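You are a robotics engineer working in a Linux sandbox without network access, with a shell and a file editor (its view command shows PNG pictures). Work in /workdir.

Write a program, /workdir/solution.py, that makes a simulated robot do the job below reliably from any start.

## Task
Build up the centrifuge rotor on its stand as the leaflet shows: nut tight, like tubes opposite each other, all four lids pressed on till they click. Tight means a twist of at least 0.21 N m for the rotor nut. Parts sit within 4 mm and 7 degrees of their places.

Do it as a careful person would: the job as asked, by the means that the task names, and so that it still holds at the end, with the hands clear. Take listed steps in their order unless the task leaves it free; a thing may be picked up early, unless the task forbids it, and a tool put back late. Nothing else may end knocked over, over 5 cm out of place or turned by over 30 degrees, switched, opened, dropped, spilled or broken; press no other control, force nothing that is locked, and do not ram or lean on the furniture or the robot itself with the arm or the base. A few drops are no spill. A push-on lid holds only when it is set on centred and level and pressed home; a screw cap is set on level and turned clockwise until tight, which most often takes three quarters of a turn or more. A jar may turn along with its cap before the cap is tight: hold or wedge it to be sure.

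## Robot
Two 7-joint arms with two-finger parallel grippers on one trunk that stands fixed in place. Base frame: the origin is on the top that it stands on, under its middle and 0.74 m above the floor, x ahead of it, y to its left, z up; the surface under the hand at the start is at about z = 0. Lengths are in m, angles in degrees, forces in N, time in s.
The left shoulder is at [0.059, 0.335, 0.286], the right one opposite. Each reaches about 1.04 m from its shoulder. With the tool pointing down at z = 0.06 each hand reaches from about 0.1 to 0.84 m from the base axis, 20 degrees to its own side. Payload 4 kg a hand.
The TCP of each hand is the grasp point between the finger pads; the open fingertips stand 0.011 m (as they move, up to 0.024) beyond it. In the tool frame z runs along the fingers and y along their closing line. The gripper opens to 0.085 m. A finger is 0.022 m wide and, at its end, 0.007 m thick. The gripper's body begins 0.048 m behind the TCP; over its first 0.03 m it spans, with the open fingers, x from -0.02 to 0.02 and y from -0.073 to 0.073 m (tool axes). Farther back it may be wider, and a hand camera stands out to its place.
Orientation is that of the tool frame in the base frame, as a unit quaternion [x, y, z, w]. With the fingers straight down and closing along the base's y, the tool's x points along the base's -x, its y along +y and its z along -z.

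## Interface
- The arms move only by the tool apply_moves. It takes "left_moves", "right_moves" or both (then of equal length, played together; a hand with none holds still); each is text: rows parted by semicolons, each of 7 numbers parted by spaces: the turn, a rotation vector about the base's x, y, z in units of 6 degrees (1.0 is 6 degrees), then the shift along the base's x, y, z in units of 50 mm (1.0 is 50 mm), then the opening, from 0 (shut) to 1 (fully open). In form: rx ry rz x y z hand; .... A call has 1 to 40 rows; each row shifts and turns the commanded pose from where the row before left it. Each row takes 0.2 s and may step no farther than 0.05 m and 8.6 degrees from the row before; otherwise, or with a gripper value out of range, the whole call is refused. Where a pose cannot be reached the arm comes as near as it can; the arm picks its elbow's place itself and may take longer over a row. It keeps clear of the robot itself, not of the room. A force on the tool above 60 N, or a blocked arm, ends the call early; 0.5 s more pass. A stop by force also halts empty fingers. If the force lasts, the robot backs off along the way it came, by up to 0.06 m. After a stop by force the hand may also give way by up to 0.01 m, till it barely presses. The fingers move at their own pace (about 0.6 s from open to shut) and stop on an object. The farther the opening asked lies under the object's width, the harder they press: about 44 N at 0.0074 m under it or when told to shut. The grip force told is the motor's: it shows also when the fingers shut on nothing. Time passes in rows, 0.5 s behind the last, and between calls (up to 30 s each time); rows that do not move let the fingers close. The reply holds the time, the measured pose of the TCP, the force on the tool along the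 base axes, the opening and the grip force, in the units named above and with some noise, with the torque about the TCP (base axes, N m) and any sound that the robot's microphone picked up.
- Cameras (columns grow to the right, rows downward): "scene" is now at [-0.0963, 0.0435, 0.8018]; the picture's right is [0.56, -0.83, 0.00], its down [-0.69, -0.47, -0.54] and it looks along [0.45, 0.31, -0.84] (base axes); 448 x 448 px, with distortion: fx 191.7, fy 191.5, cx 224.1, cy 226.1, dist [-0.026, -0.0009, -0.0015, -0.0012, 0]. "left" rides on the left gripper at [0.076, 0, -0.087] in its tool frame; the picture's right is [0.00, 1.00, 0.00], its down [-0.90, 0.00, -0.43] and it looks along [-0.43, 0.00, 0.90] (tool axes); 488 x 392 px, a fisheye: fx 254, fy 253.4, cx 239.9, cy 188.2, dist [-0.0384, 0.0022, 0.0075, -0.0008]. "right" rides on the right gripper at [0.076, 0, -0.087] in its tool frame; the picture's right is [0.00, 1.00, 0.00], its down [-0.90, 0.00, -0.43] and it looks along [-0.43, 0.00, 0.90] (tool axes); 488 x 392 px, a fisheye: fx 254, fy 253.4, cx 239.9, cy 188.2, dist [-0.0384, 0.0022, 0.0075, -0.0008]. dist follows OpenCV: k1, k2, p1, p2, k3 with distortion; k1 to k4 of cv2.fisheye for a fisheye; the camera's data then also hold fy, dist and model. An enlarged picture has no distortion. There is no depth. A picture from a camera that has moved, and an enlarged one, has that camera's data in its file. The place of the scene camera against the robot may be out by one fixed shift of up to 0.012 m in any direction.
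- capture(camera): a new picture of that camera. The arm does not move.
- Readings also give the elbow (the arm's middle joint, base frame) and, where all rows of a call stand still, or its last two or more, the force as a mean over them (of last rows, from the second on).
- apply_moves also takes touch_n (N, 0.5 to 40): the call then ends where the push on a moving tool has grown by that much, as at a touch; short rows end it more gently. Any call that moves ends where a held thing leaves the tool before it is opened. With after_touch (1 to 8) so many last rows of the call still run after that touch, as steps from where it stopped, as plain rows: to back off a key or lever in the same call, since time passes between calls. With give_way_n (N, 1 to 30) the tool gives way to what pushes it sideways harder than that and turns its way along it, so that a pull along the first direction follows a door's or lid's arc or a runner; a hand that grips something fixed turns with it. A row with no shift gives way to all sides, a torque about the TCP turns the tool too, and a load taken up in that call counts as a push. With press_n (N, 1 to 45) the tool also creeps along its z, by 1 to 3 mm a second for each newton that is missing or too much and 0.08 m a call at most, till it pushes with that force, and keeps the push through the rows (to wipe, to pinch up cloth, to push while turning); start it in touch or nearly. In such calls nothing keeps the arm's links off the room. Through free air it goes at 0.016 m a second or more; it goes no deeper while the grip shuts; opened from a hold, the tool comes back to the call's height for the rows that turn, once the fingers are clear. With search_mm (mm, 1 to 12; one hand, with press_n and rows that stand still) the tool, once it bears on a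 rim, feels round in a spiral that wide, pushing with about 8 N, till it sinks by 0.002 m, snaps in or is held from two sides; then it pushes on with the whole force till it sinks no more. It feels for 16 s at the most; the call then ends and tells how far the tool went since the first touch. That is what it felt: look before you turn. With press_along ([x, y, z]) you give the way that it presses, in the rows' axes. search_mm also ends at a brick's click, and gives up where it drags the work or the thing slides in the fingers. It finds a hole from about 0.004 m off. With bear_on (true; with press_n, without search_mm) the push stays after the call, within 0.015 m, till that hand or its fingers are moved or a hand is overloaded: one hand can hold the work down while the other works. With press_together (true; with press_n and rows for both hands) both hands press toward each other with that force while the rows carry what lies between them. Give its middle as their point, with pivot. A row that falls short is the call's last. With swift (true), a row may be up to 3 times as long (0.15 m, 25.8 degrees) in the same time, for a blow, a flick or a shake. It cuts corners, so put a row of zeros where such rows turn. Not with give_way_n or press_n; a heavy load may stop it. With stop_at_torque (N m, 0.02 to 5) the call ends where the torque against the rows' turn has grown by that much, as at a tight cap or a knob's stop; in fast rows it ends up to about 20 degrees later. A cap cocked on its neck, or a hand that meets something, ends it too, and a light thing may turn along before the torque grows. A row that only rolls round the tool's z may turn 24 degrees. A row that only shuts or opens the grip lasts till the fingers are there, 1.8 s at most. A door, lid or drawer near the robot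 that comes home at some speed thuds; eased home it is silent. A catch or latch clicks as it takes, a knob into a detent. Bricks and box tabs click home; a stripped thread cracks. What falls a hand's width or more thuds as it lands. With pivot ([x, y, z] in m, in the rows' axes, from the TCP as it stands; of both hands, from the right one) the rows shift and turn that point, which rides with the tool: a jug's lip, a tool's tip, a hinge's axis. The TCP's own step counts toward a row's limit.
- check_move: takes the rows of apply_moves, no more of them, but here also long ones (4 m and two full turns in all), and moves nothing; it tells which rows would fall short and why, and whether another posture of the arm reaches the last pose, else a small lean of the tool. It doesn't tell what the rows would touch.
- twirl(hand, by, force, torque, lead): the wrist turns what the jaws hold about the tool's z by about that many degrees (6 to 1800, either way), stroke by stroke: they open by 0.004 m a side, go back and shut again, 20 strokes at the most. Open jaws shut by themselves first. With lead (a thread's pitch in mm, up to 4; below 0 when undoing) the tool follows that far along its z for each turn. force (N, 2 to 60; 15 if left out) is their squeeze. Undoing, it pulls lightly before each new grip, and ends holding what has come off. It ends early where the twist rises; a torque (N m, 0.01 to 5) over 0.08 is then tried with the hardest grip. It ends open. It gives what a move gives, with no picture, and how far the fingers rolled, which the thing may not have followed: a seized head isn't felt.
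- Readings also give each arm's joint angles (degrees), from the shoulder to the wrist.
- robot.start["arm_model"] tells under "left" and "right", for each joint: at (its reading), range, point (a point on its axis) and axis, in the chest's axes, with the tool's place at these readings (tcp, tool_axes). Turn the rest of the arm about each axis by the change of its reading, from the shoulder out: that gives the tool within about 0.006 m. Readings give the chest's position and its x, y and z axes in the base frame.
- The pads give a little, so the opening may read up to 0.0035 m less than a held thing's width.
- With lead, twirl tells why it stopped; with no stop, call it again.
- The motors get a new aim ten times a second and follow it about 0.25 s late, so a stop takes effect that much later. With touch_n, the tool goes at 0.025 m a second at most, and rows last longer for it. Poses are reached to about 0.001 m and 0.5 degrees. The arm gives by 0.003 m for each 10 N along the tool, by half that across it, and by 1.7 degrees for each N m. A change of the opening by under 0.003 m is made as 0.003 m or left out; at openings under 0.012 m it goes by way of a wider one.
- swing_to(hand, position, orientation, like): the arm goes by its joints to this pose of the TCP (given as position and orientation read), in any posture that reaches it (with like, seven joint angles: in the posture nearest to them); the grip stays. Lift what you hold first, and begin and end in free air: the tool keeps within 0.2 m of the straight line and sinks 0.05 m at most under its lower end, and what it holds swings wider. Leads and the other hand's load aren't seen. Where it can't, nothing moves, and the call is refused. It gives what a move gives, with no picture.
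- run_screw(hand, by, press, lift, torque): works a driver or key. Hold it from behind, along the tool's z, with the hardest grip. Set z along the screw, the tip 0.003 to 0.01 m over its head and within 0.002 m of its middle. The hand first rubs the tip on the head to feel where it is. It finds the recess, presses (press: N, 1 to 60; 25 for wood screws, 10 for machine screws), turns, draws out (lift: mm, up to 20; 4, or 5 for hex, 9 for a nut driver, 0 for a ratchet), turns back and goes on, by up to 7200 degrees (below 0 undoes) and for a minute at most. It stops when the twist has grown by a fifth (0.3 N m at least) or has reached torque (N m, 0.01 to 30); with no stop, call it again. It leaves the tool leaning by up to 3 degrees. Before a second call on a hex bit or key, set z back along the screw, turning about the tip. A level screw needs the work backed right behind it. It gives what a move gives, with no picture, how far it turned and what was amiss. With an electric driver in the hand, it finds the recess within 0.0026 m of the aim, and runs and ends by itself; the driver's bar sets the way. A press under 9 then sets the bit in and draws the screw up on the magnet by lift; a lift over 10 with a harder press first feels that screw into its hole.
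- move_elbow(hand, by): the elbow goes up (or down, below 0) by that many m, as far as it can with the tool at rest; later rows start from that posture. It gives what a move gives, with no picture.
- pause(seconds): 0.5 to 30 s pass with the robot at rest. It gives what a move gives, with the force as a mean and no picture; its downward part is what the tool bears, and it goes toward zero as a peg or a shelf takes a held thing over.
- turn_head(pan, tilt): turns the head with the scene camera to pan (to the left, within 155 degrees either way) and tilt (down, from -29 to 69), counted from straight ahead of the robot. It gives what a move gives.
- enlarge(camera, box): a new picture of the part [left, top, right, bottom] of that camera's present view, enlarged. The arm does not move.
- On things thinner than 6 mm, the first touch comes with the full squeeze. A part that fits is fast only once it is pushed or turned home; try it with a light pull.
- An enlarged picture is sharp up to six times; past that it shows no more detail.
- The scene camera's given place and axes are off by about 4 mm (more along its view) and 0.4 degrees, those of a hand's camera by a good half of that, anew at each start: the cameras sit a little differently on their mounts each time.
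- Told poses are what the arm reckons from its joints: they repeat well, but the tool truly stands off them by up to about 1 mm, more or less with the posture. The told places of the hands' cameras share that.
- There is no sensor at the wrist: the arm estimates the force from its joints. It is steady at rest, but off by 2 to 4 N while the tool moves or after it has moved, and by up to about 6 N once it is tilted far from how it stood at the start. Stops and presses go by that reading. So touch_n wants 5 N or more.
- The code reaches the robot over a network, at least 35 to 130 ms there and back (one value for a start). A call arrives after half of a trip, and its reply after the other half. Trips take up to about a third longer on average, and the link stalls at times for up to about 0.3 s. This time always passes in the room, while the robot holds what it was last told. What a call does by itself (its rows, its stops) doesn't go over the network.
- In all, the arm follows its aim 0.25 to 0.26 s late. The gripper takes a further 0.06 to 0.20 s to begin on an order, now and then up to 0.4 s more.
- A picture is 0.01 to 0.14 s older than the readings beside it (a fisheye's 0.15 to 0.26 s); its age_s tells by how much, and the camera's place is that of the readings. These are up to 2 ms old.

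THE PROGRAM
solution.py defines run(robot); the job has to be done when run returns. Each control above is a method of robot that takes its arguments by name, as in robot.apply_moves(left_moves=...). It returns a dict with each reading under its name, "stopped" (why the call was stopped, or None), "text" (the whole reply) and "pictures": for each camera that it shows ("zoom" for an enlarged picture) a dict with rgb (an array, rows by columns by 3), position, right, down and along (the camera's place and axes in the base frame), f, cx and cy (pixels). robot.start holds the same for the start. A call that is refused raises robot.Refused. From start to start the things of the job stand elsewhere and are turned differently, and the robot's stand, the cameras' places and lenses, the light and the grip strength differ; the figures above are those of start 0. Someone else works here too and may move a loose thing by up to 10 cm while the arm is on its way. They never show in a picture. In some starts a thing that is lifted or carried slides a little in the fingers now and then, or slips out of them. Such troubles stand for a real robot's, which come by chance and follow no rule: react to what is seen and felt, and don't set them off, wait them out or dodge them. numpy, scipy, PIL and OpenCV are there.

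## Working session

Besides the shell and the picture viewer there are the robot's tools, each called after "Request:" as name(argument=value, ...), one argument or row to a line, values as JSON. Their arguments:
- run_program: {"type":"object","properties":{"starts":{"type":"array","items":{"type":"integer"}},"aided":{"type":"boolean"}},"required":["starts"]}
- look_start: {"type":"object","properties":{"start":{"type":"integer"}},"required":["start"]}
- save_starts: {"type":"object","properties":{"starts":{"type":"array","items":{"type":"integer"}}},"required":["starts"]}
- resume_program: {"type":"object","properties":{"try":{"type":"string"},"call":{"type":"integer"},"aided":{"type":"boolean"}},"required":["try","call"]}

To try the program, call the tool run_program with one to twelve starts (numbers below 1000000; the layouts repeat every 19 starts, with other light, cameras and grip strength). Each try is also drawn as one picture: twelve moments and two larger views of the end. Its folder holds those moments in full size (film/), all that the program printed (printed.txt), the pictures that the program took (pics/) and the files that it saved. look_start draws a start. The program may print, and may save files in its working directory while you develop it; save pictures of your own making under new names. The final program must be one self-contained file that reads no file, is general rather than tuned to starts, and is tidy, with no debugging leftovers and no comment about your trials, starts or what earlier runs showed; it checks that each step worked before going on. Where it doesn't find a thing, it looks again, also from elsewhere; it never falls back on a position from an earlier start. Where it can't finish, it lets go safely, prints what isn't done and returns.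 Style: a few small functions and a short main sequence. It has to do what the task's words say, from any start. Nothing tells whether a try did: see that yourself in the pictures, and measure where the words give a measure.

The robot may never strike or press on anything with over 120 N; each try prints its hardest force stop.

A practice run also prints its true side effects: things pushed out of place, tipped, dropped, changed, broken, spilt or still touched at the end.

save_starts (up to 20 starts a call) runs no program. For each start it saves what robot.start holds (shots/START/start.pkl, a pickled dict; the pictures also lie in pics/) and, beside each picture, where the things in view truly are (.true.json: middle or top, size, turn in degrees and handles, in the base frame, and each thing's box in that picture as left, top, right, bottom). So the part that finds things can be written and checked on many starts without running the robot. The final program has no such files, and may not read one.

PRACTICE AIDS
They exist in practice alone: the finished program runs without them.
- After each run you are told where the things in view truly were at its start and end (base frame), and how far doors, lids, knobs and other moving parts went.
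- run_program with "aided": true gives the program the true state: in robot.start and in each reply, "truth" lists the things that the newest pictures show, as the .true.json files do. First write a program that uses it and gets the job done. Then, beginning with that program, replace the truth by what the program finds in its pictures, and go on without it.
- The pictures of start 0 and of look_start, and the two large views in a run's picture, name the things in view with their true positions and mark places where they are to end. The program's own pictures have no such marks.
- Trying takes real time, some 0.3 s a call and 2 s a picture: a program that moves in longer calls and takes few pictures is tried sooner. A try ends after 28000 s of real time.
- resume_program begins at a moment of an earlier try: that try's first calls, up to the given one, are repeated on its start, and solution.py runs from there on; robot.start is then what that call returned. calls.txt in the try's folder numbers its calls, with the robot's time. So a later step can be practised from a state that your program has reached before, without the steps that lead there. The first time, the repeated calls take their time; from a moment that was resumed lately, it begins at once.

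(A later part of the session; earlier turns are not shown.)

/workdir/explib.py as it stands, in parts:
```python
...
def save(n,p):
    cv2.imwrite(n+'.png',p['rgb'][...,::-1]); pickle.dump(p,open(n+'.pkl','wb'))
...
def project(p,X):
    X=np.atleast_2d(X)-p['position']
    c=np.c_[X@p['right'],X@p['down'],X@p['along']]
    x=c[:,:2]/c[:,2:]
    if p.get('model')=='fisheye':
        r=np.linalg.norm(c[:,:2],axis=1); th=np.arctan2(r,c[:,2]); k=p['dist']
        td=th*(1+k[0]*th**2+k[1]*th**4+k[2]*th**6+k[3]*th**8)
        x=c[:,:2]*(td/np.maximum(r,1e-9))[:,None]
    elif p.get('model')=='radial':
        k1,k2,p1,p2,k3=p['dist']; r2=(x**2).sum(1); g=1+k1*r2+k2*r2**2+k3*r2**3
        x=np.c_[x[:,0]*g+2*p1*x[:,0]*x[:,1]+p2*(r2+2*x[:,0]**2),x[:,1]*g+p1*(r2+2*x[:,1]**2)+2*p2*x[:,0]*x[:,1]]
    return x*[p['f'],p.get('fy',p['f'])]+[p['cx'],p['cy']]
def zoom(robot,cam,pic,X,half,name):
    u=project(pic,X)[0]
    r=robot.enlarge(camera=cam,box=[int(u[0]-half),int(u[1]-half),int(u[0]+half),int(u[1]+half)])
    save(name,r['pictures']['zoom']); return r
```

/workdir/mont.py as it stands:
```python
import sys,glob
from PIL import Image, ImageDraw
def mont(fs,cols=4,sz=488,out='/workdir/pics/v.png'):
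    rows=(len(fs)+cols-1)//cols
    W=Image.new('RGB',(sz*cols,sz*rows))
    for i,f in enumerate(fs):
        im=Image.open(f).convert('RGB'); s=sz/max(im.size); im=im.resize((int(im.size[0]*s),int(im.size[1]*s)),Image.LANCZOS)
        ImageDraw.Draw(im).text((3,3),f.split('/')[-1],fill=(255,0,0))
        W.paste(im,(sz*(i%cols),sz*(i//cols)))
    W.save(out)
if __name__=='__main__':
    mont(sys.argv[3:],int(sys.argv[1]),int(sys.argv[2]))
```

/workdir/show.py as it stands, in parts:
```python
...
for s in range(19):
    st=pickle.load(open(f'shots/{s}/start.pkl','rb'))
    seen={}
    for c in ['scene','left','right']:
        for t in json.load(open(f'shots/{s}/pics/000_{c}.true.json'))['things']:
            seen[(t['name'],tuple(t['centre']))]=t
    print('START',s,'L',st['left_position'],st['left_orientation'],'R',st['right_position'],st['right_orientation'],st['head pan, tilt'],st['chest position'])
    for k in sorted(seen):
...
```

View /workdir/pics/v2.png

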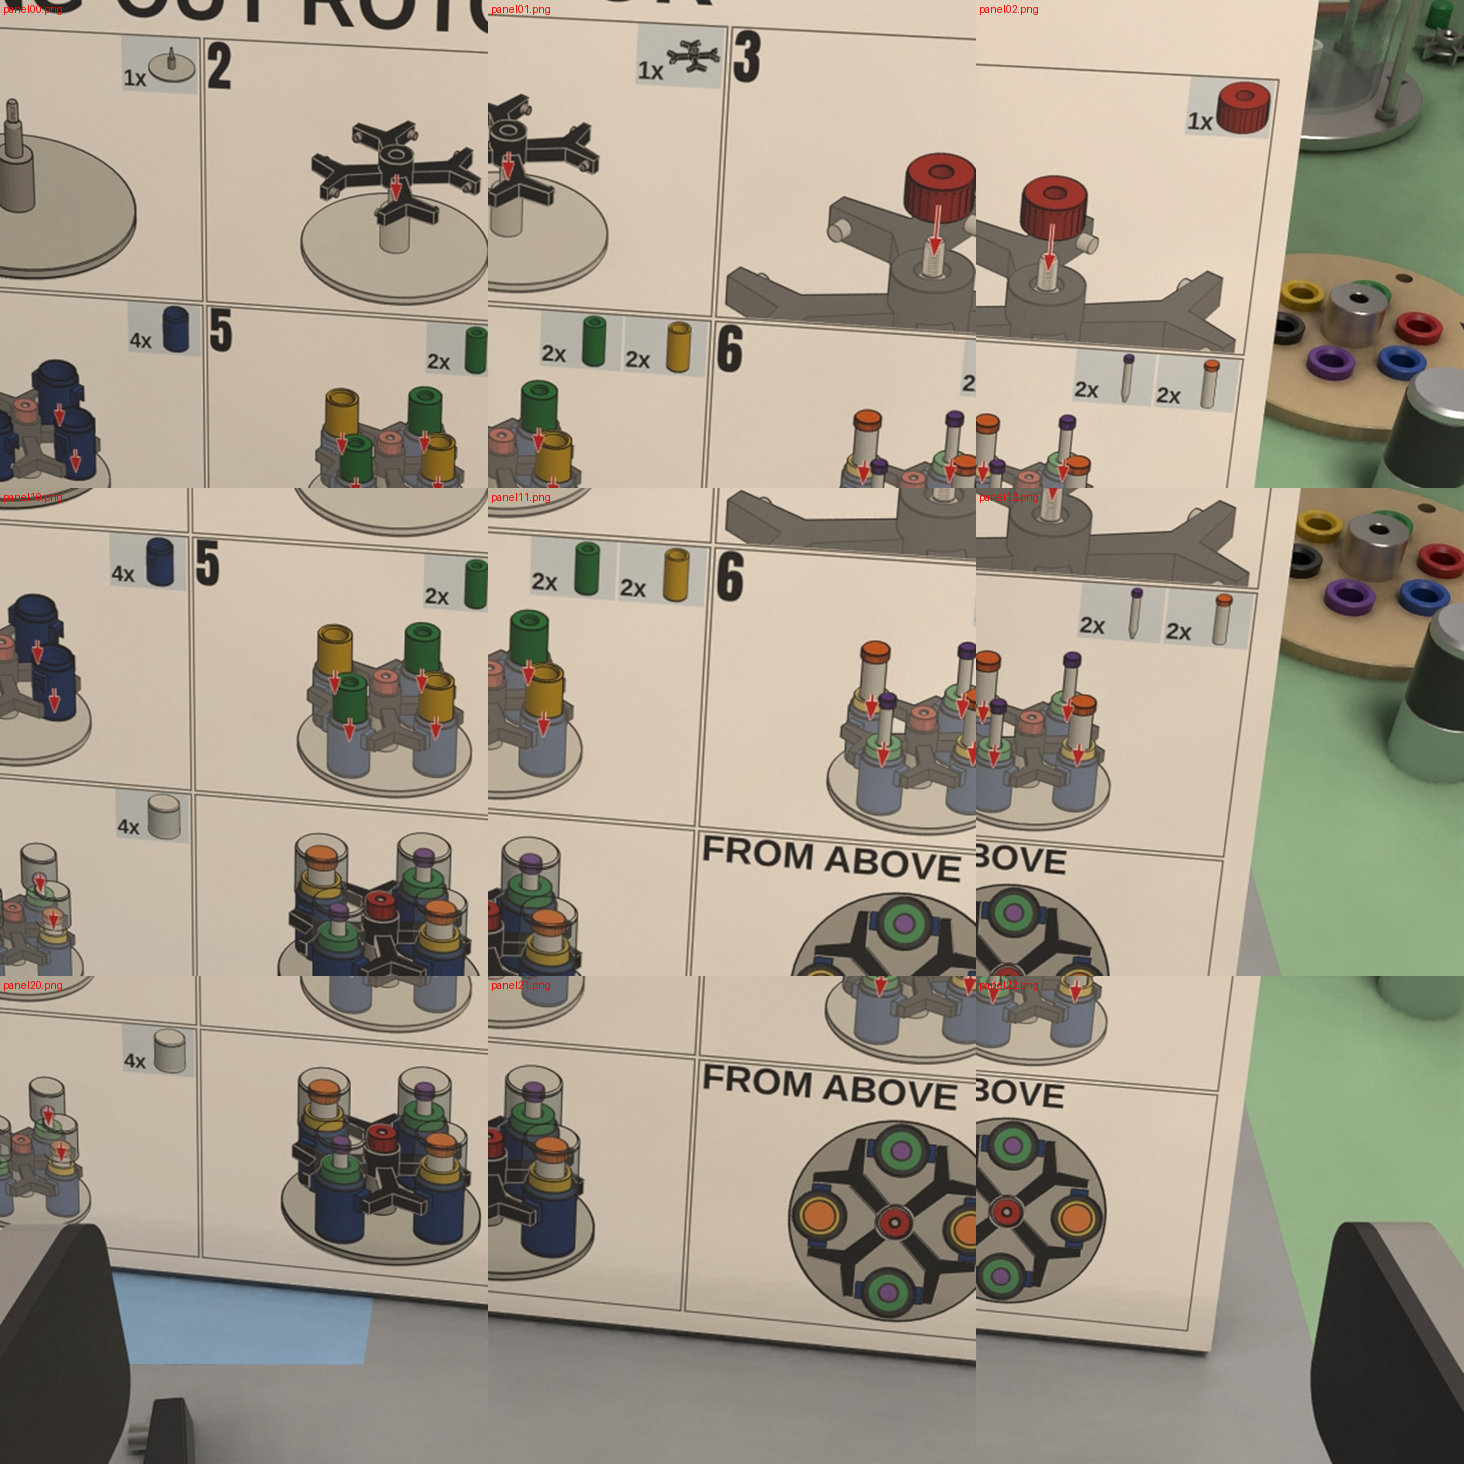

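View /workdir/pics/v.png

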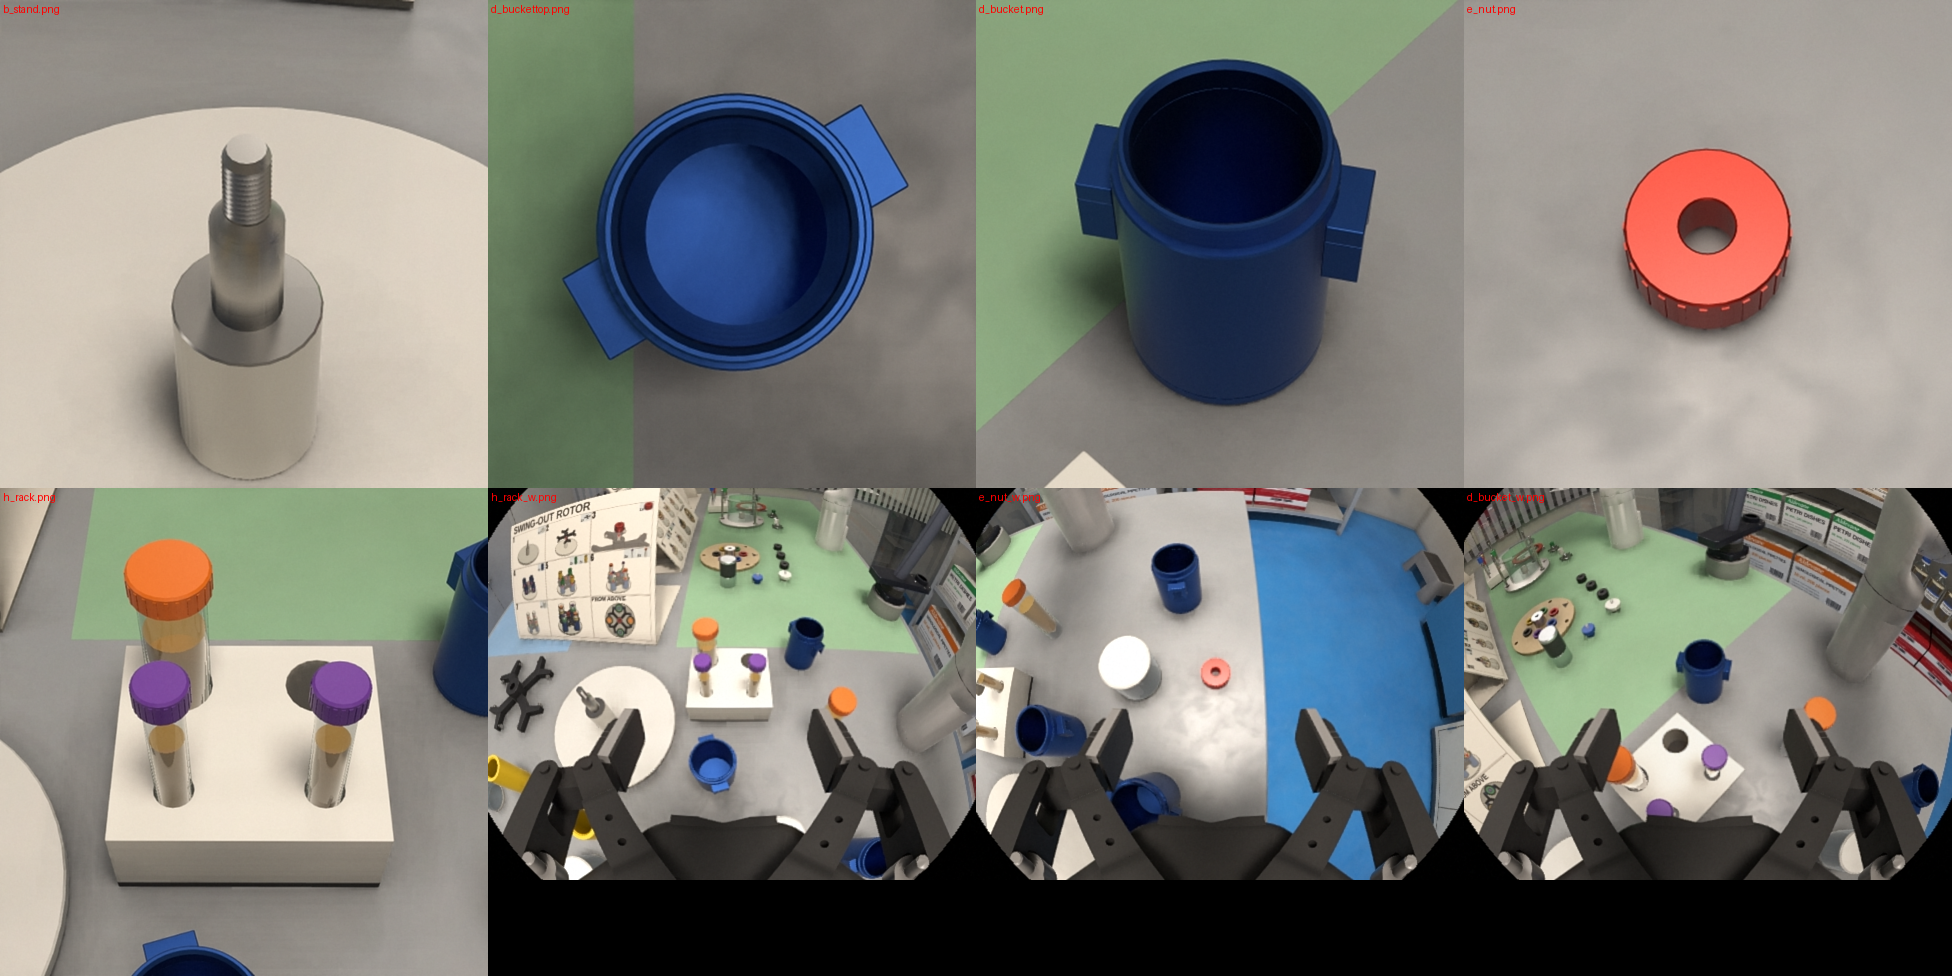

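```bash
cd /workdir; python3 - <<'E'
import json,pickle,numpy as np
from collections import defaultdict
D=defaultdict(list)
for s in range(19):
    seen={}
    for c in ['scene','left','right']:
        for t in json.load(open(f'shots/{s}/pics/000_{c}.true.json'))['things']:
            seen[(t['name'],tuple(t['centre']))]=t
    st=[t for t in seen.values() if t['name']=='rotor stand'][0]
    sh=np.array([.059,.335 if st['centre'][1]>0 else -.335])
    for t in seen.values():
        D[t['name']].append(round(float(np.linalg.norm(np.array(t['centre'][:2])-sh)),2))
    ts=list(seen.values())
    gaps=sorted((round(float(np.linalg.norm(np.subtract(a['centre'],b['centre'])[:2])-a['size'][0]/2-b['size'][0]/2),3),a['name'][-8:],b['name'][-8:]) for i,a in enumerate(ts) for b in ts[:i])
    print(s,gaps[:3])
for k,v in D.items(): print(k,sorted(v)[:8],sorted(v)[-8:])
for s in range(19):
    st=pickle.load(open(f'shots/{s}/start.pkl','rb'))
    p=st['pictures']
    print(s,p['scene']['position'],p['scene']['f'],p['scene']['rgb'].shape,p['left']['f'],p['left']['cx'],p['left']['cy'],p['left']['rgb'].shape, p['right']['f'], np.round(p['left']['position']-st['left_position'],4),p['left']['along'],st['arm_model']['left']['point'][0])
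E
```

```text
0 [(0.028, ' adapter', 'or stand'), (0.029, 'est tube', 'est tube'), (0.032, 'cket lid', ' adapter')]
1 [(0.029, 'est tube', 'est tube'), (0.039, 'est tube', 'or stand'), (0.039, 'r bucket', ' adapter')]
2 [(0.033, ' adapter', ' adapter'), (0.041, 'r bucket', 'r bucket'), (0.042, 'est tube', 'est tube')]
3 [(0.029, 'r bucket', 'est tube'), (0.033, 'est tube', 'r bucket'), (0.035, 'otor nut', 'r bucket')]
4 [(0.024, 'otor nut', ' adapter'), (0.035, ' adapter', 'or stand'), (0.043, 'est tube', 'est tube')]
5 [(0.037, 'r bucket', 'est tube'), (0.04, 'otor nut', 'or stand'), (0.041, 'est tube', 'est tube')]
6 [(0.037, 'otor nut', ' adapter'), (0.04, 'r bucket', 'or stand'), (0.04, 'tor yoke', 'or stand')]
7 [(0.028, 'otor nut', 'r bucket'), (0.032, 'cket lid', 'r bucket'), (0.035, 'r bucket', 'r bucket')]
8 [(0.028, ' adapter', ' adapter'), (0.03, 'otor nut', 'or stand'), (0.033, 'cket lid', 'est tube')]
9 [(0.033, 'tor yoke', 'or stand'), (0.042, 'r bucket', 'r bucket'), (0.043, 'est tube', 'est tube')]
10 [(0.033, 'otor nut', ' adapter'), (0.041, 'r bucket', 'est tube'), (0.043, 'est tube', 'est tube')]
11 [(0.029, 'est tube', 'or stand'), (0.031, ' adapter', 'or stand'), (0.033, 'cket lid', 'r bucket')]
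12 [(0.039, 'r bucket', 'est tube'), (0.039, 'tor yoke', 'or stand'), (0.04, 'cket lid', 'r bucket')]
13 [(0.028, 'r bucket', 'r bucket'), (0.033, ' adapter', 'r bucket'), (0.036, 'r bucket', 'r bucket')]
14 [(0.023, ' adapter', 'or stand'), (0.033, ' adapter', ' adapter'), (0.037, 'otor nut', 'est tube')]
15 [(0.04, 'est tube', 'r bucket'), (0.043, ' adapter', 'or stand'), (0.043, 'est tube', 'est tube')]
16 [(0.035, 'r bucket', 'r bucket'), (0.037, ' adapter', 'r bucket'), (0.042, 'cket lid', 'r bucket')]
17 [(0.03, 'cket lid', 'r bucket'), (0.035, 'tor yoke', 'or stand'), (0.036, 'r bucket', 'est tube')]
18 [(0.042, 'est tube', 'or stand'), (0.043, ' adapter', 'or stand'), (0.043, 'est tube', 'est tube')]
rotor stand [0.45, 0.48, 0.49, 0.49, 0.5, 0.52, 0.53, 0.53] [0.54, 0.54, 0.54, 0.54, 0.55, 0.55, 0.55, 0.57]
rotor yoke [0.32, 0.32, 0.33, 0.73, 0.73, 0.76, 0.77, 0.78] [0.78, 0.8, 0.81, 0.81, 0.82, 0.82, 0.82, 0.83]
rotor bucket [0.1, 0.11, 0.11, 0.12, 0.13, 0.15, 0.15, 0.16] [0.57, 0.62, 0.63, 0.67, 0.68, 0.68, 0.75, 0.84]
wide tube adapter [0.17, 0.29, 0.3, 0.37, 0.42, 0.43, 0.46, 0.46] [0.79, 0.81, 0.81, 0.84, 0.84, 0.86, 0.91, 0.95]
wide harvest tube [0.1, 0.1, 0.13, 0.14, 0.14, 0.15, 0.17, 0.18] [0.4, 0.61, 0.62, 0.64, 0.69, 0.78, 0.79, 0.79]
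narrow tube adapter [0.1, 0.11, 0.12, 0.27, 0.32, 0.44, 0.51, 0.54] [0.75, 0.77, 0.79, 0.79, 0.81, 0.85, 0.92, 0.94]
narrow harvest tube [0.26, 0.27, 0.28, 0.29, 0.29, 0.3, 0.3, 0.3] [0.4, 0.4, 0.64, 0.67, 0.67, 0.69, 0.72, 0.73]
rotor nut [0.2, 0.25, 0.32, 0.33, 0.34, 0.36, 0.39, 0.39] [0.45, 0.65, 0.66, 0.66, 0.66, 0.72, 0.72, 0.83]
bucket lid [0.15, 0.16, 0.17, 0.17, 0.19, 0.2, 0.25, 0.25] [0.36, 0.4, 0.46, 0.49, 0.56, 0.71, 0.72, 0.83]
0 [-0.0963  0.0435  0.8018] 191.7 (448, 448, 3) 254.0 239.9 188.2 (392, 488, 3) 254.0 [-0.0753  0.      0.0868] [ 4.302e-01  3.000e-04 -9.027e-01] [0.06, 0.33, -0.1283]
1 [-0.0892  0.0447  0.8095] 221.3 (448, 448, 3) 254.0 239.9 188.2 (392, 488, 3) 254.0 [-0.0762 -0.0003  0.0867] [ 4.292e-01  1.000e-04 -9.032e-01] [0.06, 0.33, -0.1283]
2 [-0.0922  0.0439  0.8058] 214.3 (448, 448, 3) 254.0 239.9 188.2 (392, 488, 3) 254.0 [-0.0755 -0.0002  0.0865] [ 0.4333  0.0019 -0.9013] [0.06, 0.33, -0.1283]
3 [-0.091   0.0392  0.8041] 243.0 (448, 448, 3) 254.0 239.9 188.2 (392, 488, 3) 254.0 [-0.0753  0.      0.0866] [ 4.306e-01  1.000e-04 -9.026e-01] [0.06, 0.33, -0.1283]
4 [-0.0954  0.0459  0.8041] 236.9 (448, 448, 3) 254.0 239.9 188.2 (392, 488, 3) 254.0 [-0.0757 -0.0003  0.0867] [ 0.4317  0.0021 -0.902 ] [0.06, 0.33, -0.1283]
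5 [-0.0946  0.0346  0.7986] 190.3 (448, 448, 3) 254.0 239.9 188.2 (392, 488, 3) 254.0 [-0.0762 -0.0004  0.0867] [ 4.321e-01  7.000e-04 -9.018e-01] [0.06, 0.33, -0.1283]
6 [-0.086  -0.0179  0.8008] 233.3 (448, 448, 3) 254.0 239.9 188.2 (392, 488, 3) 254.0 [-0.0764  0.0001  0.0866] [ 4.312e-01  2.000e-04 -9.023e-01] [0.06, 0.33, -0.1283]
7 [-0.0847  0.032   0.807 ] 213.5 (448, 448, 3) 254.0 239.9 188.2 (392, 488, 3) 254.0 [-0.0754  0.0002  0.0869] [ 4.316e-01 -7.000e-04 -9.020e-01] [0.06, 0.33, -0.1283]
8 [-0.0891  0.0422  0.8079] 241.9 (448, 448, 3) 254.0 239.9 188.2 (392, 488, 3) 254.0 [-0.0762  0.      0.0869] [ 4.300e-01 -2.000e-04 -9.029e-01] [0.06, 0.33, -0.1283]
9 [-0.0912  0.0511  0.812 ] 195.9 (448, 448, 3) 254.0 239.9 188.2 (392, 488, 3) 254.0 [-0.0765  0.0003  0.0863] [ 4.303e-01 -3.000e-04 -9.027e-01] [0.06, 0.33, -0.1283]
10 [-0.0876  0.0345  0.8052] 202.3 (448, 448, 3) 254.0 239.9 188.2 (392, 488, 3) 254.0 [-0.0759  0.0006  0.0867] [ 0.4318 -0.0014 -0.902 ] [0.06, 0.33, -0.1283]
11 [-0.0854 -0.0301  0.8054] 222.1 (448, 448, 3) 254.0 239.9 188.2 (392, 488, 3) 254.0 [-0.0754  0.0003  0.0856] [ 0.4301  0.0022 -0.9028] [0.06, 0.33, -0.1283]
12 [-0.0892  0.0312  0.8021] 201.9 (448, 448, 3) 254.0 239.9 188.2 (392, 488, 3) 254.0 [-0.0754 -0.0003  0.0867] [ 4.298e-01 -3.000e-04 -9.029e-01] [0.06, 0.33, -0.1283]
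13 [-0.085   0.0413  0.812 ] 211.7 (448, 448, 3) 254.0 239.9 188.2 (392, 488, 3) 254.0 [-0.076   0.      0.0867] [ 0.4288 -0.0019 -0.9035] [0.06, 0.33, -0.1283]
14 [-0.0926  0.0327  0.7995] 226.7 (448, 448, 3) 254.0 239.9 188.2 (392, 488, 3) 254.0 [-0.0755 -0.0001  0.0868] [ 0.43    0.0011 -0.9028] [0.06, 0.33, -0.1283]
15 [-0.0927  0.0457  0.8066] 212.4 (448, 448, 3) 254.0 239.9 188.2 (392, 488, 3) 254.0 [-0.076   0.0003  0.0867] [ 4.286e-01 -2.000e-04 -9.035e-01] [0.06, 0.33, -0.1283]
16 [-0.0904 -0.0209  0.7973] 226.9 (448, 448, 3) 254.0 239.9 188.2 (392, 488, 3) 254.0 [-0.0759 -0.0001  0.0864] [ 0.4314 -0.0024 -0.9021] [0.06, 0.33, -0.1283]
17 [-0.0861  0.0372  0.8082] 206.1 (448, 448, 3) 254.0 239.9 188.2 (392, 488, 3) 254.0 [-0.0756 -0.0003  0.0867] [ 0.4317 -0.     -0.902 ] [0.06, 0.33, -0.1283]
18 [-0.0881  0.0418  0.8088] 202.4 (448, 448, 3) 254.0 239.9 188.2 (392, 488, 3) 254.0 [-0.0754  0.0001  0.0868] [ 4.285e-01  7.000e-04 -9.035e-01] [0.06, 0.33, -0.1283]
```

Request:
save_starts(
  starts=[19,38,25],
)

```text
shots/19: start.pkl, pics/000_scene.true.json, pics/000_right.true.json, pics/000_left.true.json
shots/38: start.pkl, pics/000_scene.true.json, pics/000_right.true.json, pics/000_left.true.json
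shots/25: start.pkl, pics/000_scene.true.json, pics/000_right.true.json, pics/000_left.true.json
```

```bash
cd /workdir; python3 - <<'E'
import json,pickle,numpy as np
from scipy.spatial.transform import Rotation as R
for s in (0,19,38,6,25):
    th=json.load(open(f'shots/{s}/pics/000_scene.true.json'))['things']
    st=pickle.load(open(f'shots/{s}/start.pkl','rb'))
    print(s,[(t['centre'],t['yaw']) for t in th[:3]],st['left_position'],st['pictures']['scene']['f'],st['pictures']['left']['f'])
for s in (0,1,6):
  st=pickle.load(open(f'shots/{s}/start.pkl','rb'))
  for h in ('left','right'):
    m=st['arm_model'][h]
    P=np.array(m['point']);A=np.array(m['axis']);tcp=np.array(m['tcp']);T=np.array(m['tool_axes'])
    # go to zero
    for i in range(7):
        r=R.from_rotvec(A[i]*np.radians(-m['at'][i]))
        P[i+1:]=r.apply(P[i+1:]-P[i])+P[i]; A[i+1:]=r.apply(A[i+1:]); tcp=r.apply(tcp-P[i])+P[i]; T=r.apply(T)
    print(s,h,np.round(P,4).tolist(),np.round(A,3).tolist(),tcp.round(4),T.round(3).tolist())
E
cd shots; python3 ../mont.py 4 488 {1,2,6,11}/pics/000_left.png {1,2,6,11}/pics/000_right.png  {19,38,25,9}/pics/000_left.png
```

```text
0 [([0.587, 0.311, 0.056], -178.0), ([0.838, 0.263, 0.017], -175.0), ([0.416, 0.378, 0.04], 17.0)] [0.4584, 0.5866, 0.2956] 191.7 254.0
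19 [([0.587, 0.311, 0.056], -178.0), ([0.838, 0.263, 0.017], -175.0), ([0.416, 0.378, 0.04], 17.0)] [0.3932, 0.4885, 0.2927] 215.8 254.0
38 [([0.587, 0.311, 0.056], -178.0), ([0.838, 0.263, 0.017], -175.0), ([0.416, 0.378, 0.04], 17.0)] [0.4591, 0.6043, 0.3092] 227.7 254.0
6 [([0.455, -0.124, 0.056], 0.0), ([0.226, -0.064, 0.017], 85.0), ([0.529, -0.285, 0.04], 89.0)] [0.5422, 0.0412, 0.2945] 233.3 254.0
25 [([0.455, -0.124, 0.056], 0.0), ([0.226, -0.064, 0.017], 85.0), ([0.529, -0.285, 0.04], 89.0)] [0.541, 0.05, 0.294] 209.6 254.0
0 left [[0.06, 0.33, -0.1283], [0.06, 0.3354, -0.0], [0.06, 0.3418, 0.2104], [0.06, 0.3354, 0.4208], [0.06, 0.329, 0.6292], [0.0599, 0.3288, 0.7351], [0.0599, 0.3286, 0.9026]] [[0.0, 0.0, -1.0], [-0.0, 1.0, 0.0], [-0.0, 0.0, 1.0], [-0.0, 1.0, 0.0], [-0.0, 0.0, 1.0], [-0.0, 1.0, -0.0], [-0.0, -0.0, 1.0]] [0.06   0.3286 1.0446] [[-1.0, -0.0, -0.0], [0.0, -1.0, -0.0], [-0.0, -0.0, 1.0]]
0 right [[0.06, -0.33, -0.1283], [0.0599, -0.3354, 0.0], [0.06, -0.3417, 0.2104], [0.06, -0.3354, 0.4208], [0.06, -0.329, 0.6292], [0.06, -0.3288, 0.7351], [0.06, -0.3287, 0.9025]] [[0.0, 0.0, 1.0], [-0.0, 1.0, 0.0], [0.0, 0.0, -1.0], [-0.0, 1.0, 0.0], [0.0, 0.0, -1.0], [0.0, 1.0, 0.0], [0.0, -0.0, -1.0]] [ 0.06   -0.3287  1.0446] [[-1.0, 0.0, -0.0], [-0.0, -1.0, 0.0], [-0.0, 0.0, 1.0]]
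1 left [[0.06, 0.33, -0.1283], [0.0599, 0.3354, 0.0], [0.06, 0.3417, 0.2104], [0.06, 0.3354, 0.4208], [0.06, 0.329, 0.6292], [0.0601, 0.3289, 0.7351], [0.0601, 0.3287, 0.9025]] [[0.0, 0.0, -1.0], [0.0, 1.0, 0.0], [0.0, 0.0, 1.0], [0.0, 1.0, -0.0], [0.0, 0.0, 1.0], [-0.0, 1.0, -0.0], [0.0, 0.0, 1.0]] [0.0601 0.3287 1.0446] [[-1.0, -0.0, 0.0], [0.0, -1.0, 0.0], [0.0, 0.0, 1.0]]
1 right [[0.06, -0.33, -0.1283], [0.06, -0.3354, -0.0], [0.06, -0.3418, 0.2104], [0.06, -0.3354, 0.4207], [0.06, -0.329, 0.6292], [0.06, -0.3288, 0.7351], [0.06, -0.3287, 0.9026]] [[0.0, 0.0, 1.0], [-0.0, 1.0, 0.0], [-0.0, -0.0, -1.0], [-0.0, 1.0, 0.0], [-0.0, -0.0, -1.0], [-0.0, 1.0, -0.0], [-0.0, -0.0, -1.0]] [ 0.06   -0.3287  1.0446] [[-1.0, -0.0, 0.0], [0.0, -1.0, 0.0], [0.0, 0.0, 1.0]]
6 left [[0.06, 0.33, -0.1283], [0.06, 0.3354, -0.0], [0.06, 0.3417, 0.2104], [0.06, 0.3354, 0.4208], [0.06, 0.329, 0.6291], [0.06, 0.3288, 0.7351], [0.0599, 0.3287, 0.9026]] [[0.0, 0.0, -1.0], [-0.0, 1.0, 0.0], [-0.0, 0.0, 1.0], [-0.0, 1.0, 0.0], [-0.0, 0.0, 1.0], [0.0, 1.0, -0.0], [0.0, 0.0, 1.0]] [0.0599 0.3287 1.0446] [[-1.0, -0.0, 0.0], [0.0, -1.0, 0.0], [0.0, 0.0, 1.0]]
6 right [[0.06, -0.33, -0.1283], [0.06, -0.3354, -0.0], [0.06, -0.3418, 0.2105], [0.06, -0.3354, 0.4208], [0.06, -0.329, 0.6292], [0.06, -0.3288, 0.7351], [0.06, -0.3286, 0.9026]] [[0.0, 0.0, 1.0], [0.0, 1.0, 0.0], [-0.0, -0.0, -1.0], [0.0, 1.0, -0.0], [-0.0, -0.0, -1.0], [0.0, 1.0, -0.0], [-0.0, -0.0, -1.0]] [ 0.06   -0.3286  1.0446] [[-1.0, 0.0, 0.0], [-0.0, -1.0, 0.0], [0.0, 0.0, 1.0]]
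```

View /workdir/pics/v.png

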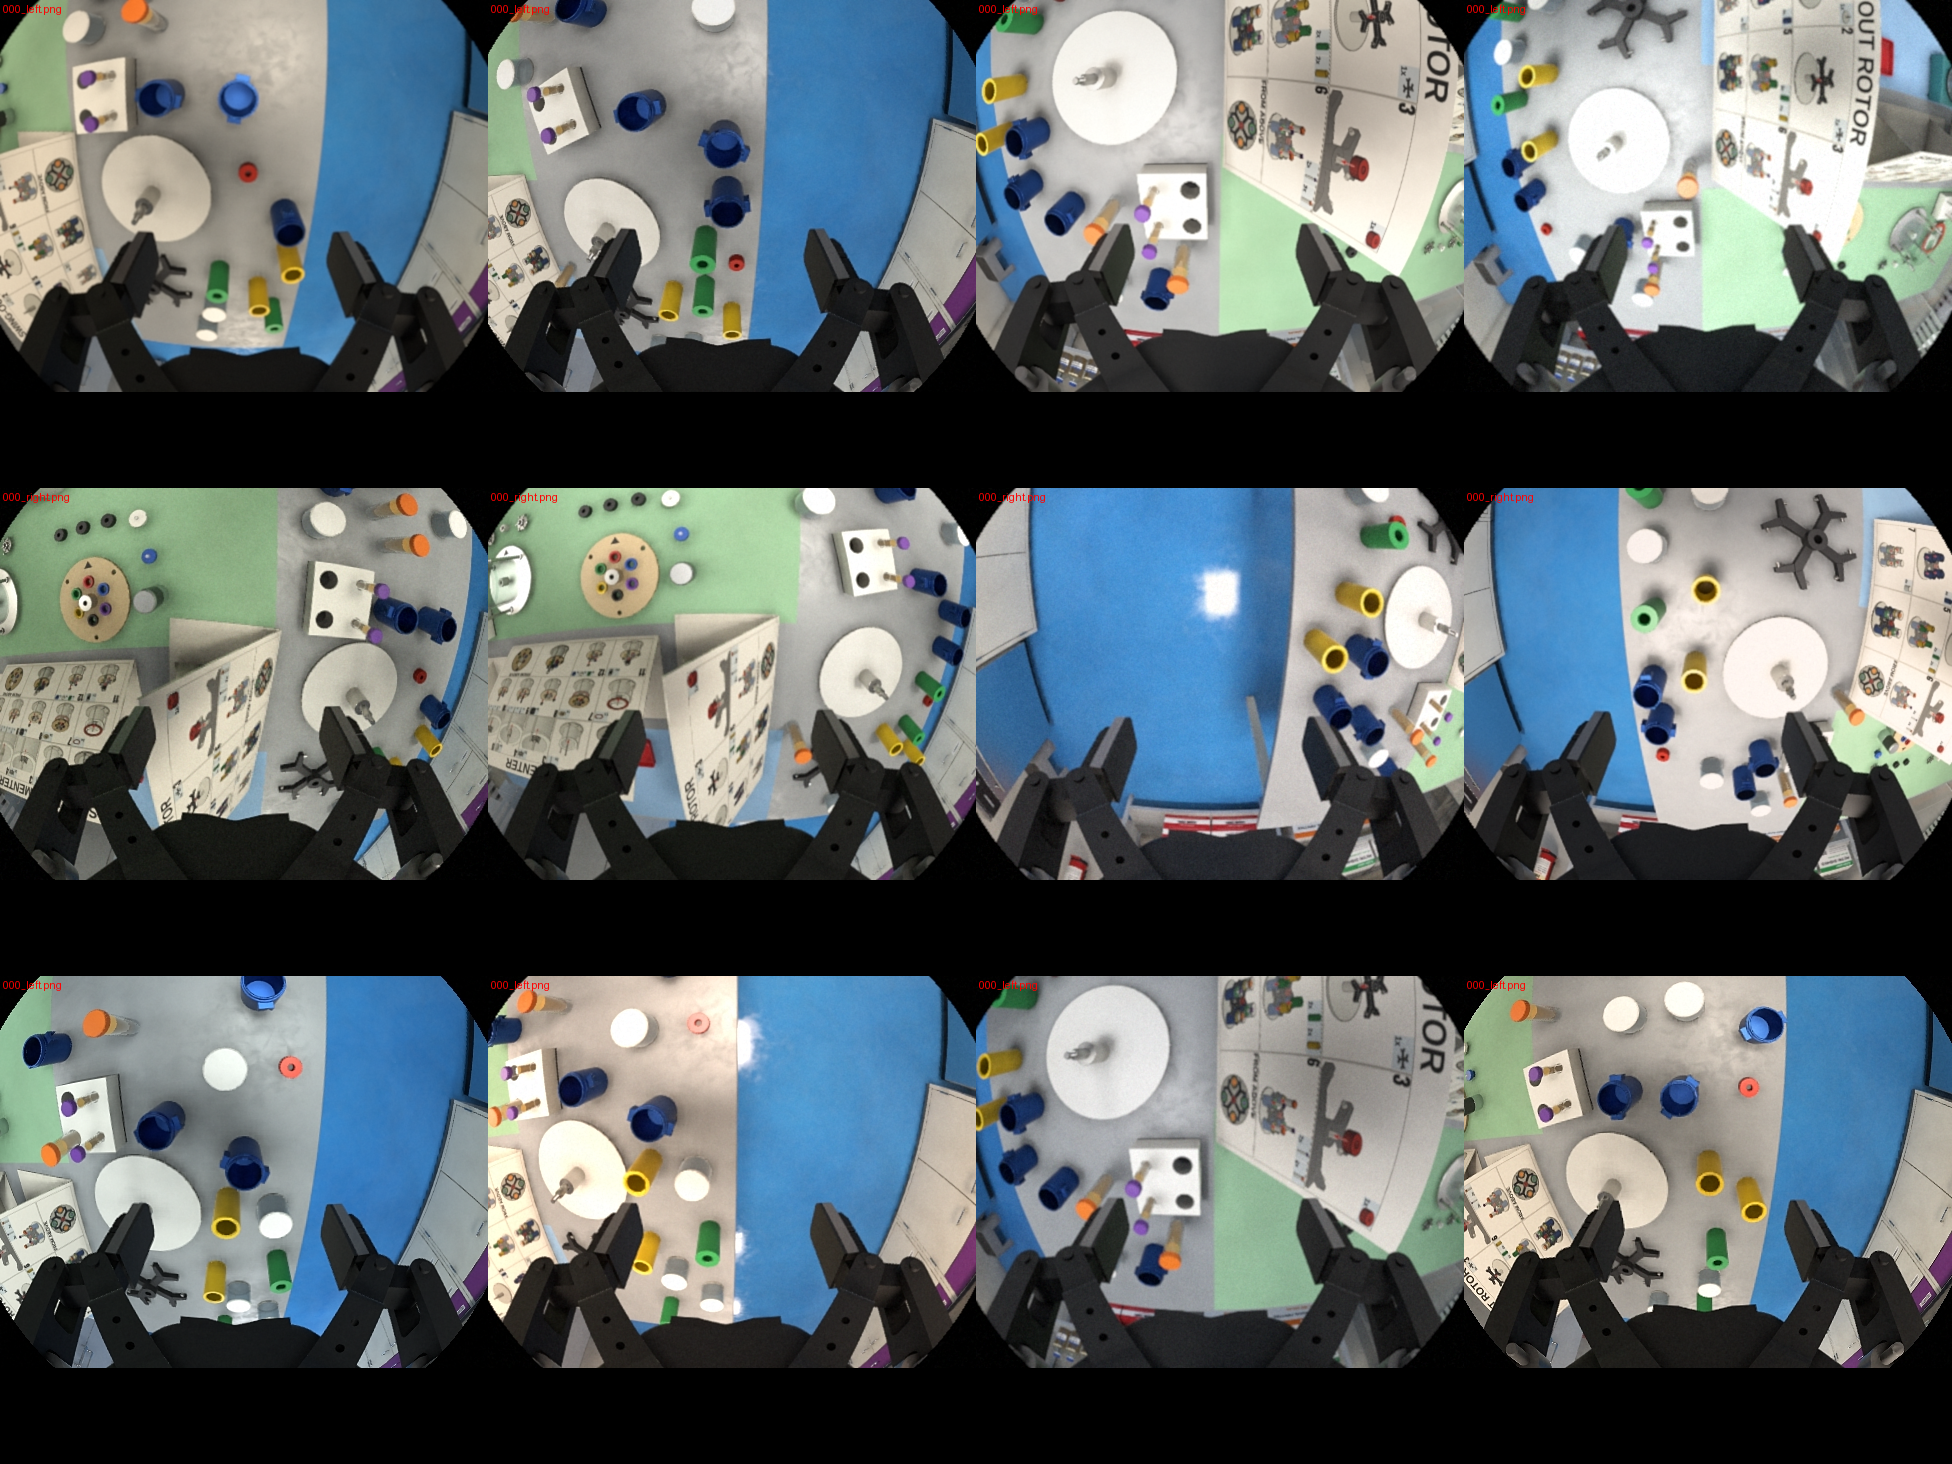

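```bash
cd /workdir; cat > exp2.py <<'E'
import time
def tool(yaw,pitch):
    # yaw: azimuth of tool x (camera side); pitch: fingers lean toward it
    return R.from_euler('z',yaw,degrees=True)*R.from_euler('y',-pitch,degrees=True)*R.from_euler('x',180,degrees=True)
def wrap(a): return (a+180)%360-180
class Arm:
    def __init__(s,robot,hand):
        s.robot,s.hand,s.r=robot,hand,robot.start
        s.sh=np.array([.06,.33 if hand=='left' else -.33]); s.open=1.0
    def g(s,k): return s.r[s.hand+'_'+k]
    @property
    def p(s): return np.array(s.g('position'))
    @property
    def q(s): return R.from_quat(s.g('orientation'))
    def rows(s,poses,opening=None):
        if opening is not None: s.open=opening
        p,q=s.p,s.q; out=[]
        for P,Q in poses:
            d=np.array(P)-p; w=(Q*q.inv()).as_rotvec(degrees=True)
            n=max(1,int(np.ceil(max(np.linalg.norm(d)/.04,np.linalg.norm(w)/8))))
            out+=[' '.join(f'{v:.5f}' for v in [*w/n/6,*d/n/.05,s.open])]*n
            p,q=np.array(P),Q
        return out
    def play(s,rows,**kw):
        for i in range(0,len(rows),40):
            t=time.time()
            s.r=s.robot.apply_moves(**{s.hand+'_moves':';'.join(rows[i:i+40])},**kw)
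            if s.r['stopped']: print('STOP',s.r['stopped']); break
        return s.r
    def line(s,P,Q=None,n=1,opening=None,still=0,**kw):
        Q=s.q if Q is None else Q
        w=(Q*s.q.inv()).as_rotvec()
        ps=[(s.p+(np.array(P)-s.p)*k/n,R.from_rotvec(w*k/n)*s.q) for k in range(1,n+1)]
        return s.play(s.rows(ps+[ps[-1]]*still,opening),**kw)
    def rel(s,d,**kw): return s.line(s.p+d,**kw)
    def grip(s,w,n=1,**kw): return s.play(s.rows([(s.p,s.q)]*n,min(1,w/.085)),**kw)
    def cyl(s,p,q):
        m=q.as_matrix(); w=p-.3095*m[:,2]; d=w[:2]-s.sh; a=np.degrees(np.arctan2(d[1],d[0]))
        yaw=np.degrees(np.arctan2(m[1,1],m[0,1]))+90
        pitch=np.degrees(np.arcsin(m[2,0]))
        return np.array([a,np.linalg.norm(d),p[2],wrap(yaw-a),pitch])
    def uncyl(s,c):
        q=tool(c[0]+c[3],c[4]); z=q.as_matrix()[:,2]
        return np.r_[s.sh+c[1]*np.array([np.cos(np.radians(c[0])),np.sin(np.radians(c[0]))])+.3095*z[:2],c[2]],q
    def travel(s,P,Q,z=.25):
        P=np.array(P,float)
        a,b=s.cyl(s.p,s.q),s.cyl(P,Q)
        a[2]=max(a[2],z); b[2]=max(b[2],z)
        n=int(max(abs(b-a)/[4,.03,.03,7,7]))+1
        s.play(s.rows([s.uncyl(a+(b-a)*k/n) for k in range(n+1)]+[(P,Q)]))
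        s.log('travel',P,Q)
    def log(s,tag,P=None,Q=None):
        e='' if P is None else f' err {np.round((s.p-P)*1000,1)} {np.degrees((Q*s.q.inv()).magnitude()):.1f}'
        snd=[l for l in s.r['text'].split('\n') if not l.startswith(('t:','left_','right_','chest','head'))]
        print(f"{tag} t={s.r['t']} p={s.g('position')} F={s.g('wrist_force')} T={s.g('torque')} w={s.g('width')} g={s.g('grasp_force')} j={s.g('joint angles')}{e}",snd or '',s.r['stopped'] or '')
    def shot(s,name,X,half):
        r=s.robot.capture(camera=s.hand); pic=r['pictures'][s.hand]; save(name+'_w',pic)
        if half: zoom(s.robot,s.hand,pic,X,half,name)
        return r
    def view(s,name,X,yaw,pitch,half,off=(0,0,.1),z=.25):
        Q=tool(yaw,pitch); s.travel(np.array(X)-Q.apply(off),Q,z); return s.shot(name,X,half)
E
cat explib.py exp2.py > solution.py; cat >> solution.py <<'E'
def run(robot):
    a=Arm(robot,'left')
    t=time.time(); a.rel([0,0,.01]); print(time.time()-t,a.r.keys(),a.r['pictures'].keys(),a.r['text'])
    Y=[.838,.263,.017]
    a.view('yoke1',Y,0,25,110,off=(0,0,.13))
    r=zoom(robot,'left',robot.capture(camera='left')['pictures']['left'],Y,40,'yoke1z')
    print([ (t['name'],t['centre']) for t in r['truth']])
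    a.view('yoke2',Y,0,70,100,off=(0.03,0,.18))
    a.view('yoke3',Y,-40,60,100,off=(0.03,0,.16))
    a.view('ad1',[.713,.568,.088],20,25,45)
    a.view('ad2',[.748,.439,.088],20,25,45)
    r=a.view('lid',[.581,.548,.04],20,60,55,off=(0.03,0,.15))
    r=a.view('far',[.9,.5,.04],10,40,100,off=(0.0,0,.2))
    print([ (t['name'],t['centre']) for t in r['truth']])
    a.view('bucket',[.272,.175,.05],-60,70,55,off=(0.05,0,.2),z=.3)
    a.view('tube',[.266,.324,.06],-90,60,70,off=(0.05,0,.15),z=.3)
E
```

```text
(no output)
```

Request:
run_program(
  starts=[0],
  aided=true,
)

```text
start 0: the program ran to its end; ended at 49 s after 31 calls; force stops 1, the hardest at 69 N; side effects: none; picture: runs/005_start0/film.png
truly, at the start (base frame, m): rotor stand middle [0.587, 0.311, 0.056], turned -178.0 degrees; rotor yoke middle [0.838, 0.263, 0.017], turned -175.0 degrees; rotor bucket middle [0.416, 0.378, 0.04], turned 17.0 degrees; wide tube adapter middle [0.562, 0.469, 0.044], turned -102.0 degrees; wide harvest tube middle [0.429, 0.217, 0.063], turned 180.0 degrees; rotor bucket middle [0.476, 0.496, 0.04], turned 157.0 degrees; narrow tube adapter middle [0.99, 0.448, 0.044], turned 66.0 degrees; narrow harvest tube middle [0.429, 0.273, 0.063], turned 180.0 degrees; rotor bucket middle [0.226, 0.517, 0.04], turned 97.0 degrees; wide tube adapter middle [0.748, 0.439, 0.044], turned -115.0 degrees; wide harvest tube middle [0.266, 0.324, 0.058], turned -169.0 degrees; rotor bucket middle [0.272, 0.175, 0.04], turned -150.0 degrees; narrow tube adapter middle [0.713, 0.568, 0.044], turned -13.0 degrees; narrow harvest tube middle [0.365, 0.273, 0.063], turned 180.0 degrees; rotor nut middle [0.337, 0.562, 0.009], turned -123.0 degrees;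 bucket lid middle [0.581, 0.548, 0.03], turned 4.0 degrees
truly, at the end (base frame, m): rotor stand middle [0.587, 0.311, 0.056], turned -178.0 degrees; rotor yoke middle [0.838, 0.263, 0.017], turned -175.0 degrees; rotor bucket middle [0.416, 0.378, 0.04], turned 17.0 degrees; wide tube adapter middle [0.562, 0.469, 0.044], turned -102.0 degrees; wide harvest tube middle [0.429, 0.217, 0.063], turned 180.0 degrees; rotor bucket middle [0.476, 0.496, 0.04], turned 157.0 degrees; narrow tube adapter middle [0.99, 0.448, 0.044], turned 66.0 degrees; narrow harvest tube middle [0.429, 0.273, 0.063], turned 180.0 degrees; rotor bucket middle [0.226, 0.517, 0.04], turned 97.0 degrees; wide tube adapter middle [0.751, 0.441, 0.044], turned -116.0 degrees; wide harvest tube middle [0.266, 0.324, 0.058], turned -169.0 degrees; rotor bucket middle [0.272, 0.175, 0.04], turned -150.0 degrees; narrow tube adapter middle [0.713, 0.568, 0.044], turned -13.0 degrees; narrow harvest tube middle [0.365, 0.273, 0.063], turned 180.0 degrees; rotor nut middle [0.337, 0.562, 0.009], turned -123.0 degrees; bucket lid middle [0.581, 0.548, 0.03], turned 4.0 degrees
ints allow a turn about the tool's z of: [350.0, -40.0]", 'stops so far: 1, the hardest at 69 N'] 
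travel t=28.2 p=[0.7078, 0.4247, 0.1793] F=[0.7, 0.4, -0.3] T=[-0.2, 0.1, 0.04] w=0.0851 g=0.1 j=[23.5, 45.9, 53.3, 84.1, 133.2, -45.4, -159.9] err [-0.5  0.2  0.7] 0.2 ["left joints allow a turn about the tool's z of: [360.0, -20.0]", 'stops so far: 1, the hardest at 69 N'] 
travel t=33.2 p=[0.4724, 0.5063, 0.2509] F=[0.6, -0.4, -0.7] T=[-0.07, 0.18, 0.06] w=0.0851 g=0.0 j=[-88.4, 26.0, -78.4, 144.9, 144.9, 37.5, -132.9] err [ 27.6   7.9 161.9] 3.7 ['left hand out of reach, approached as far as the arm can: row 14 (row 14: joint 4 at its end (1 is at the shoulder); short by 0.007 m and 1.0 degrees)', "left joints allow a turn about the tool's z of: [340.0, -80.0]", 'stops so far: 1, the hardest at 69 N'] 
travel t=37.4 p=[0.7741, 0.4769, 0.1921] F=[-0.8, 0.4, -0.1] T=[-0.25, 0.12, 0.02] w=0.0851 g=0.0 j=[-36.7, 48.9, -45.6, 83.2, 70.3, 30.9, -50.1] err [ 0.7 -0.8 -1.1] 0.4 ["left joints allow a turn about the tool's z of: [230.0, -230.0]", 'stops so far: 1, the hardest at 69 N'] 
[('rotor stand', [0.587, 0.311, 0.056]), ('rotor yoke', [0.838, 0.263, 0.017]), ('rotor bucket', [0.416, 0.378, 0.04]), ('wide tube adapter', [0.562, 0.469, 0.044]), ('wide harvest tube', [0.429, 0.217, 0.063]), ('rotor bucket', [0.476, 0.496, 0.04]), ('narrow tube adapter', [0.99, 0.448, 0.044]), ('narrow harvest tube', [0.429, 0.273, 0.063]), ('rotor bucket', [0.226, 0.517, 0.04]), ('wide tube adapter', [0.751, 0.441, 0.044]), ('wide harvest tube', [0.266, 0.324, 0.058]), ('rotor bucket', [0.272, 0.175, 0.04]), ('narrow tube adapter', [0.713, 0.568, 0.044]), ('narrow harvest tube', [0.365, 0.273, 0.063]), ('rotor nut', [0.337, 0.562, 0.009]), ('bucket lid', [0.581, 0.548, 0.03])]
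travel t=43.9 p=[0.201, 0.3786, 0.3004] F=[-0.5, -1.3, 0.2] T=[-0.02, 0.11, 0.19] w=0.0851 g=0.1 j=[-129.7, 97.0, -127.1, 130.5, 19.3, 73.2, 44.3] err [ 31.5  26.  229. ] 3.5 ["left hand out of reach, approached as far as the arm can: row 25 (row 25: the arm would meet the robot's body; short by 0.003 m and 0.0 degrees)", "left joints allow a turn about the tool's z of: [180.0, -330.0]", 'stops so far: 1, the hardest at 69 N'] 
travel t=48.4 p=[0.2654, 0.4781, 0.0918] F=[-0.8, 0.3, 0.1] T=[-0.08, -0.15, 0.29] w=0.0851 g=0.0 j=[-103.0, 103.5, -96.2, 101.5, 41.7, 96.9, 83.9] err [-0.6 -0.8  0.1] 0.3 ["left joints allow a turn about the tool's z of: [110.0, -360.0]", 'stops so far: 1, the hardest at 69 N']
```

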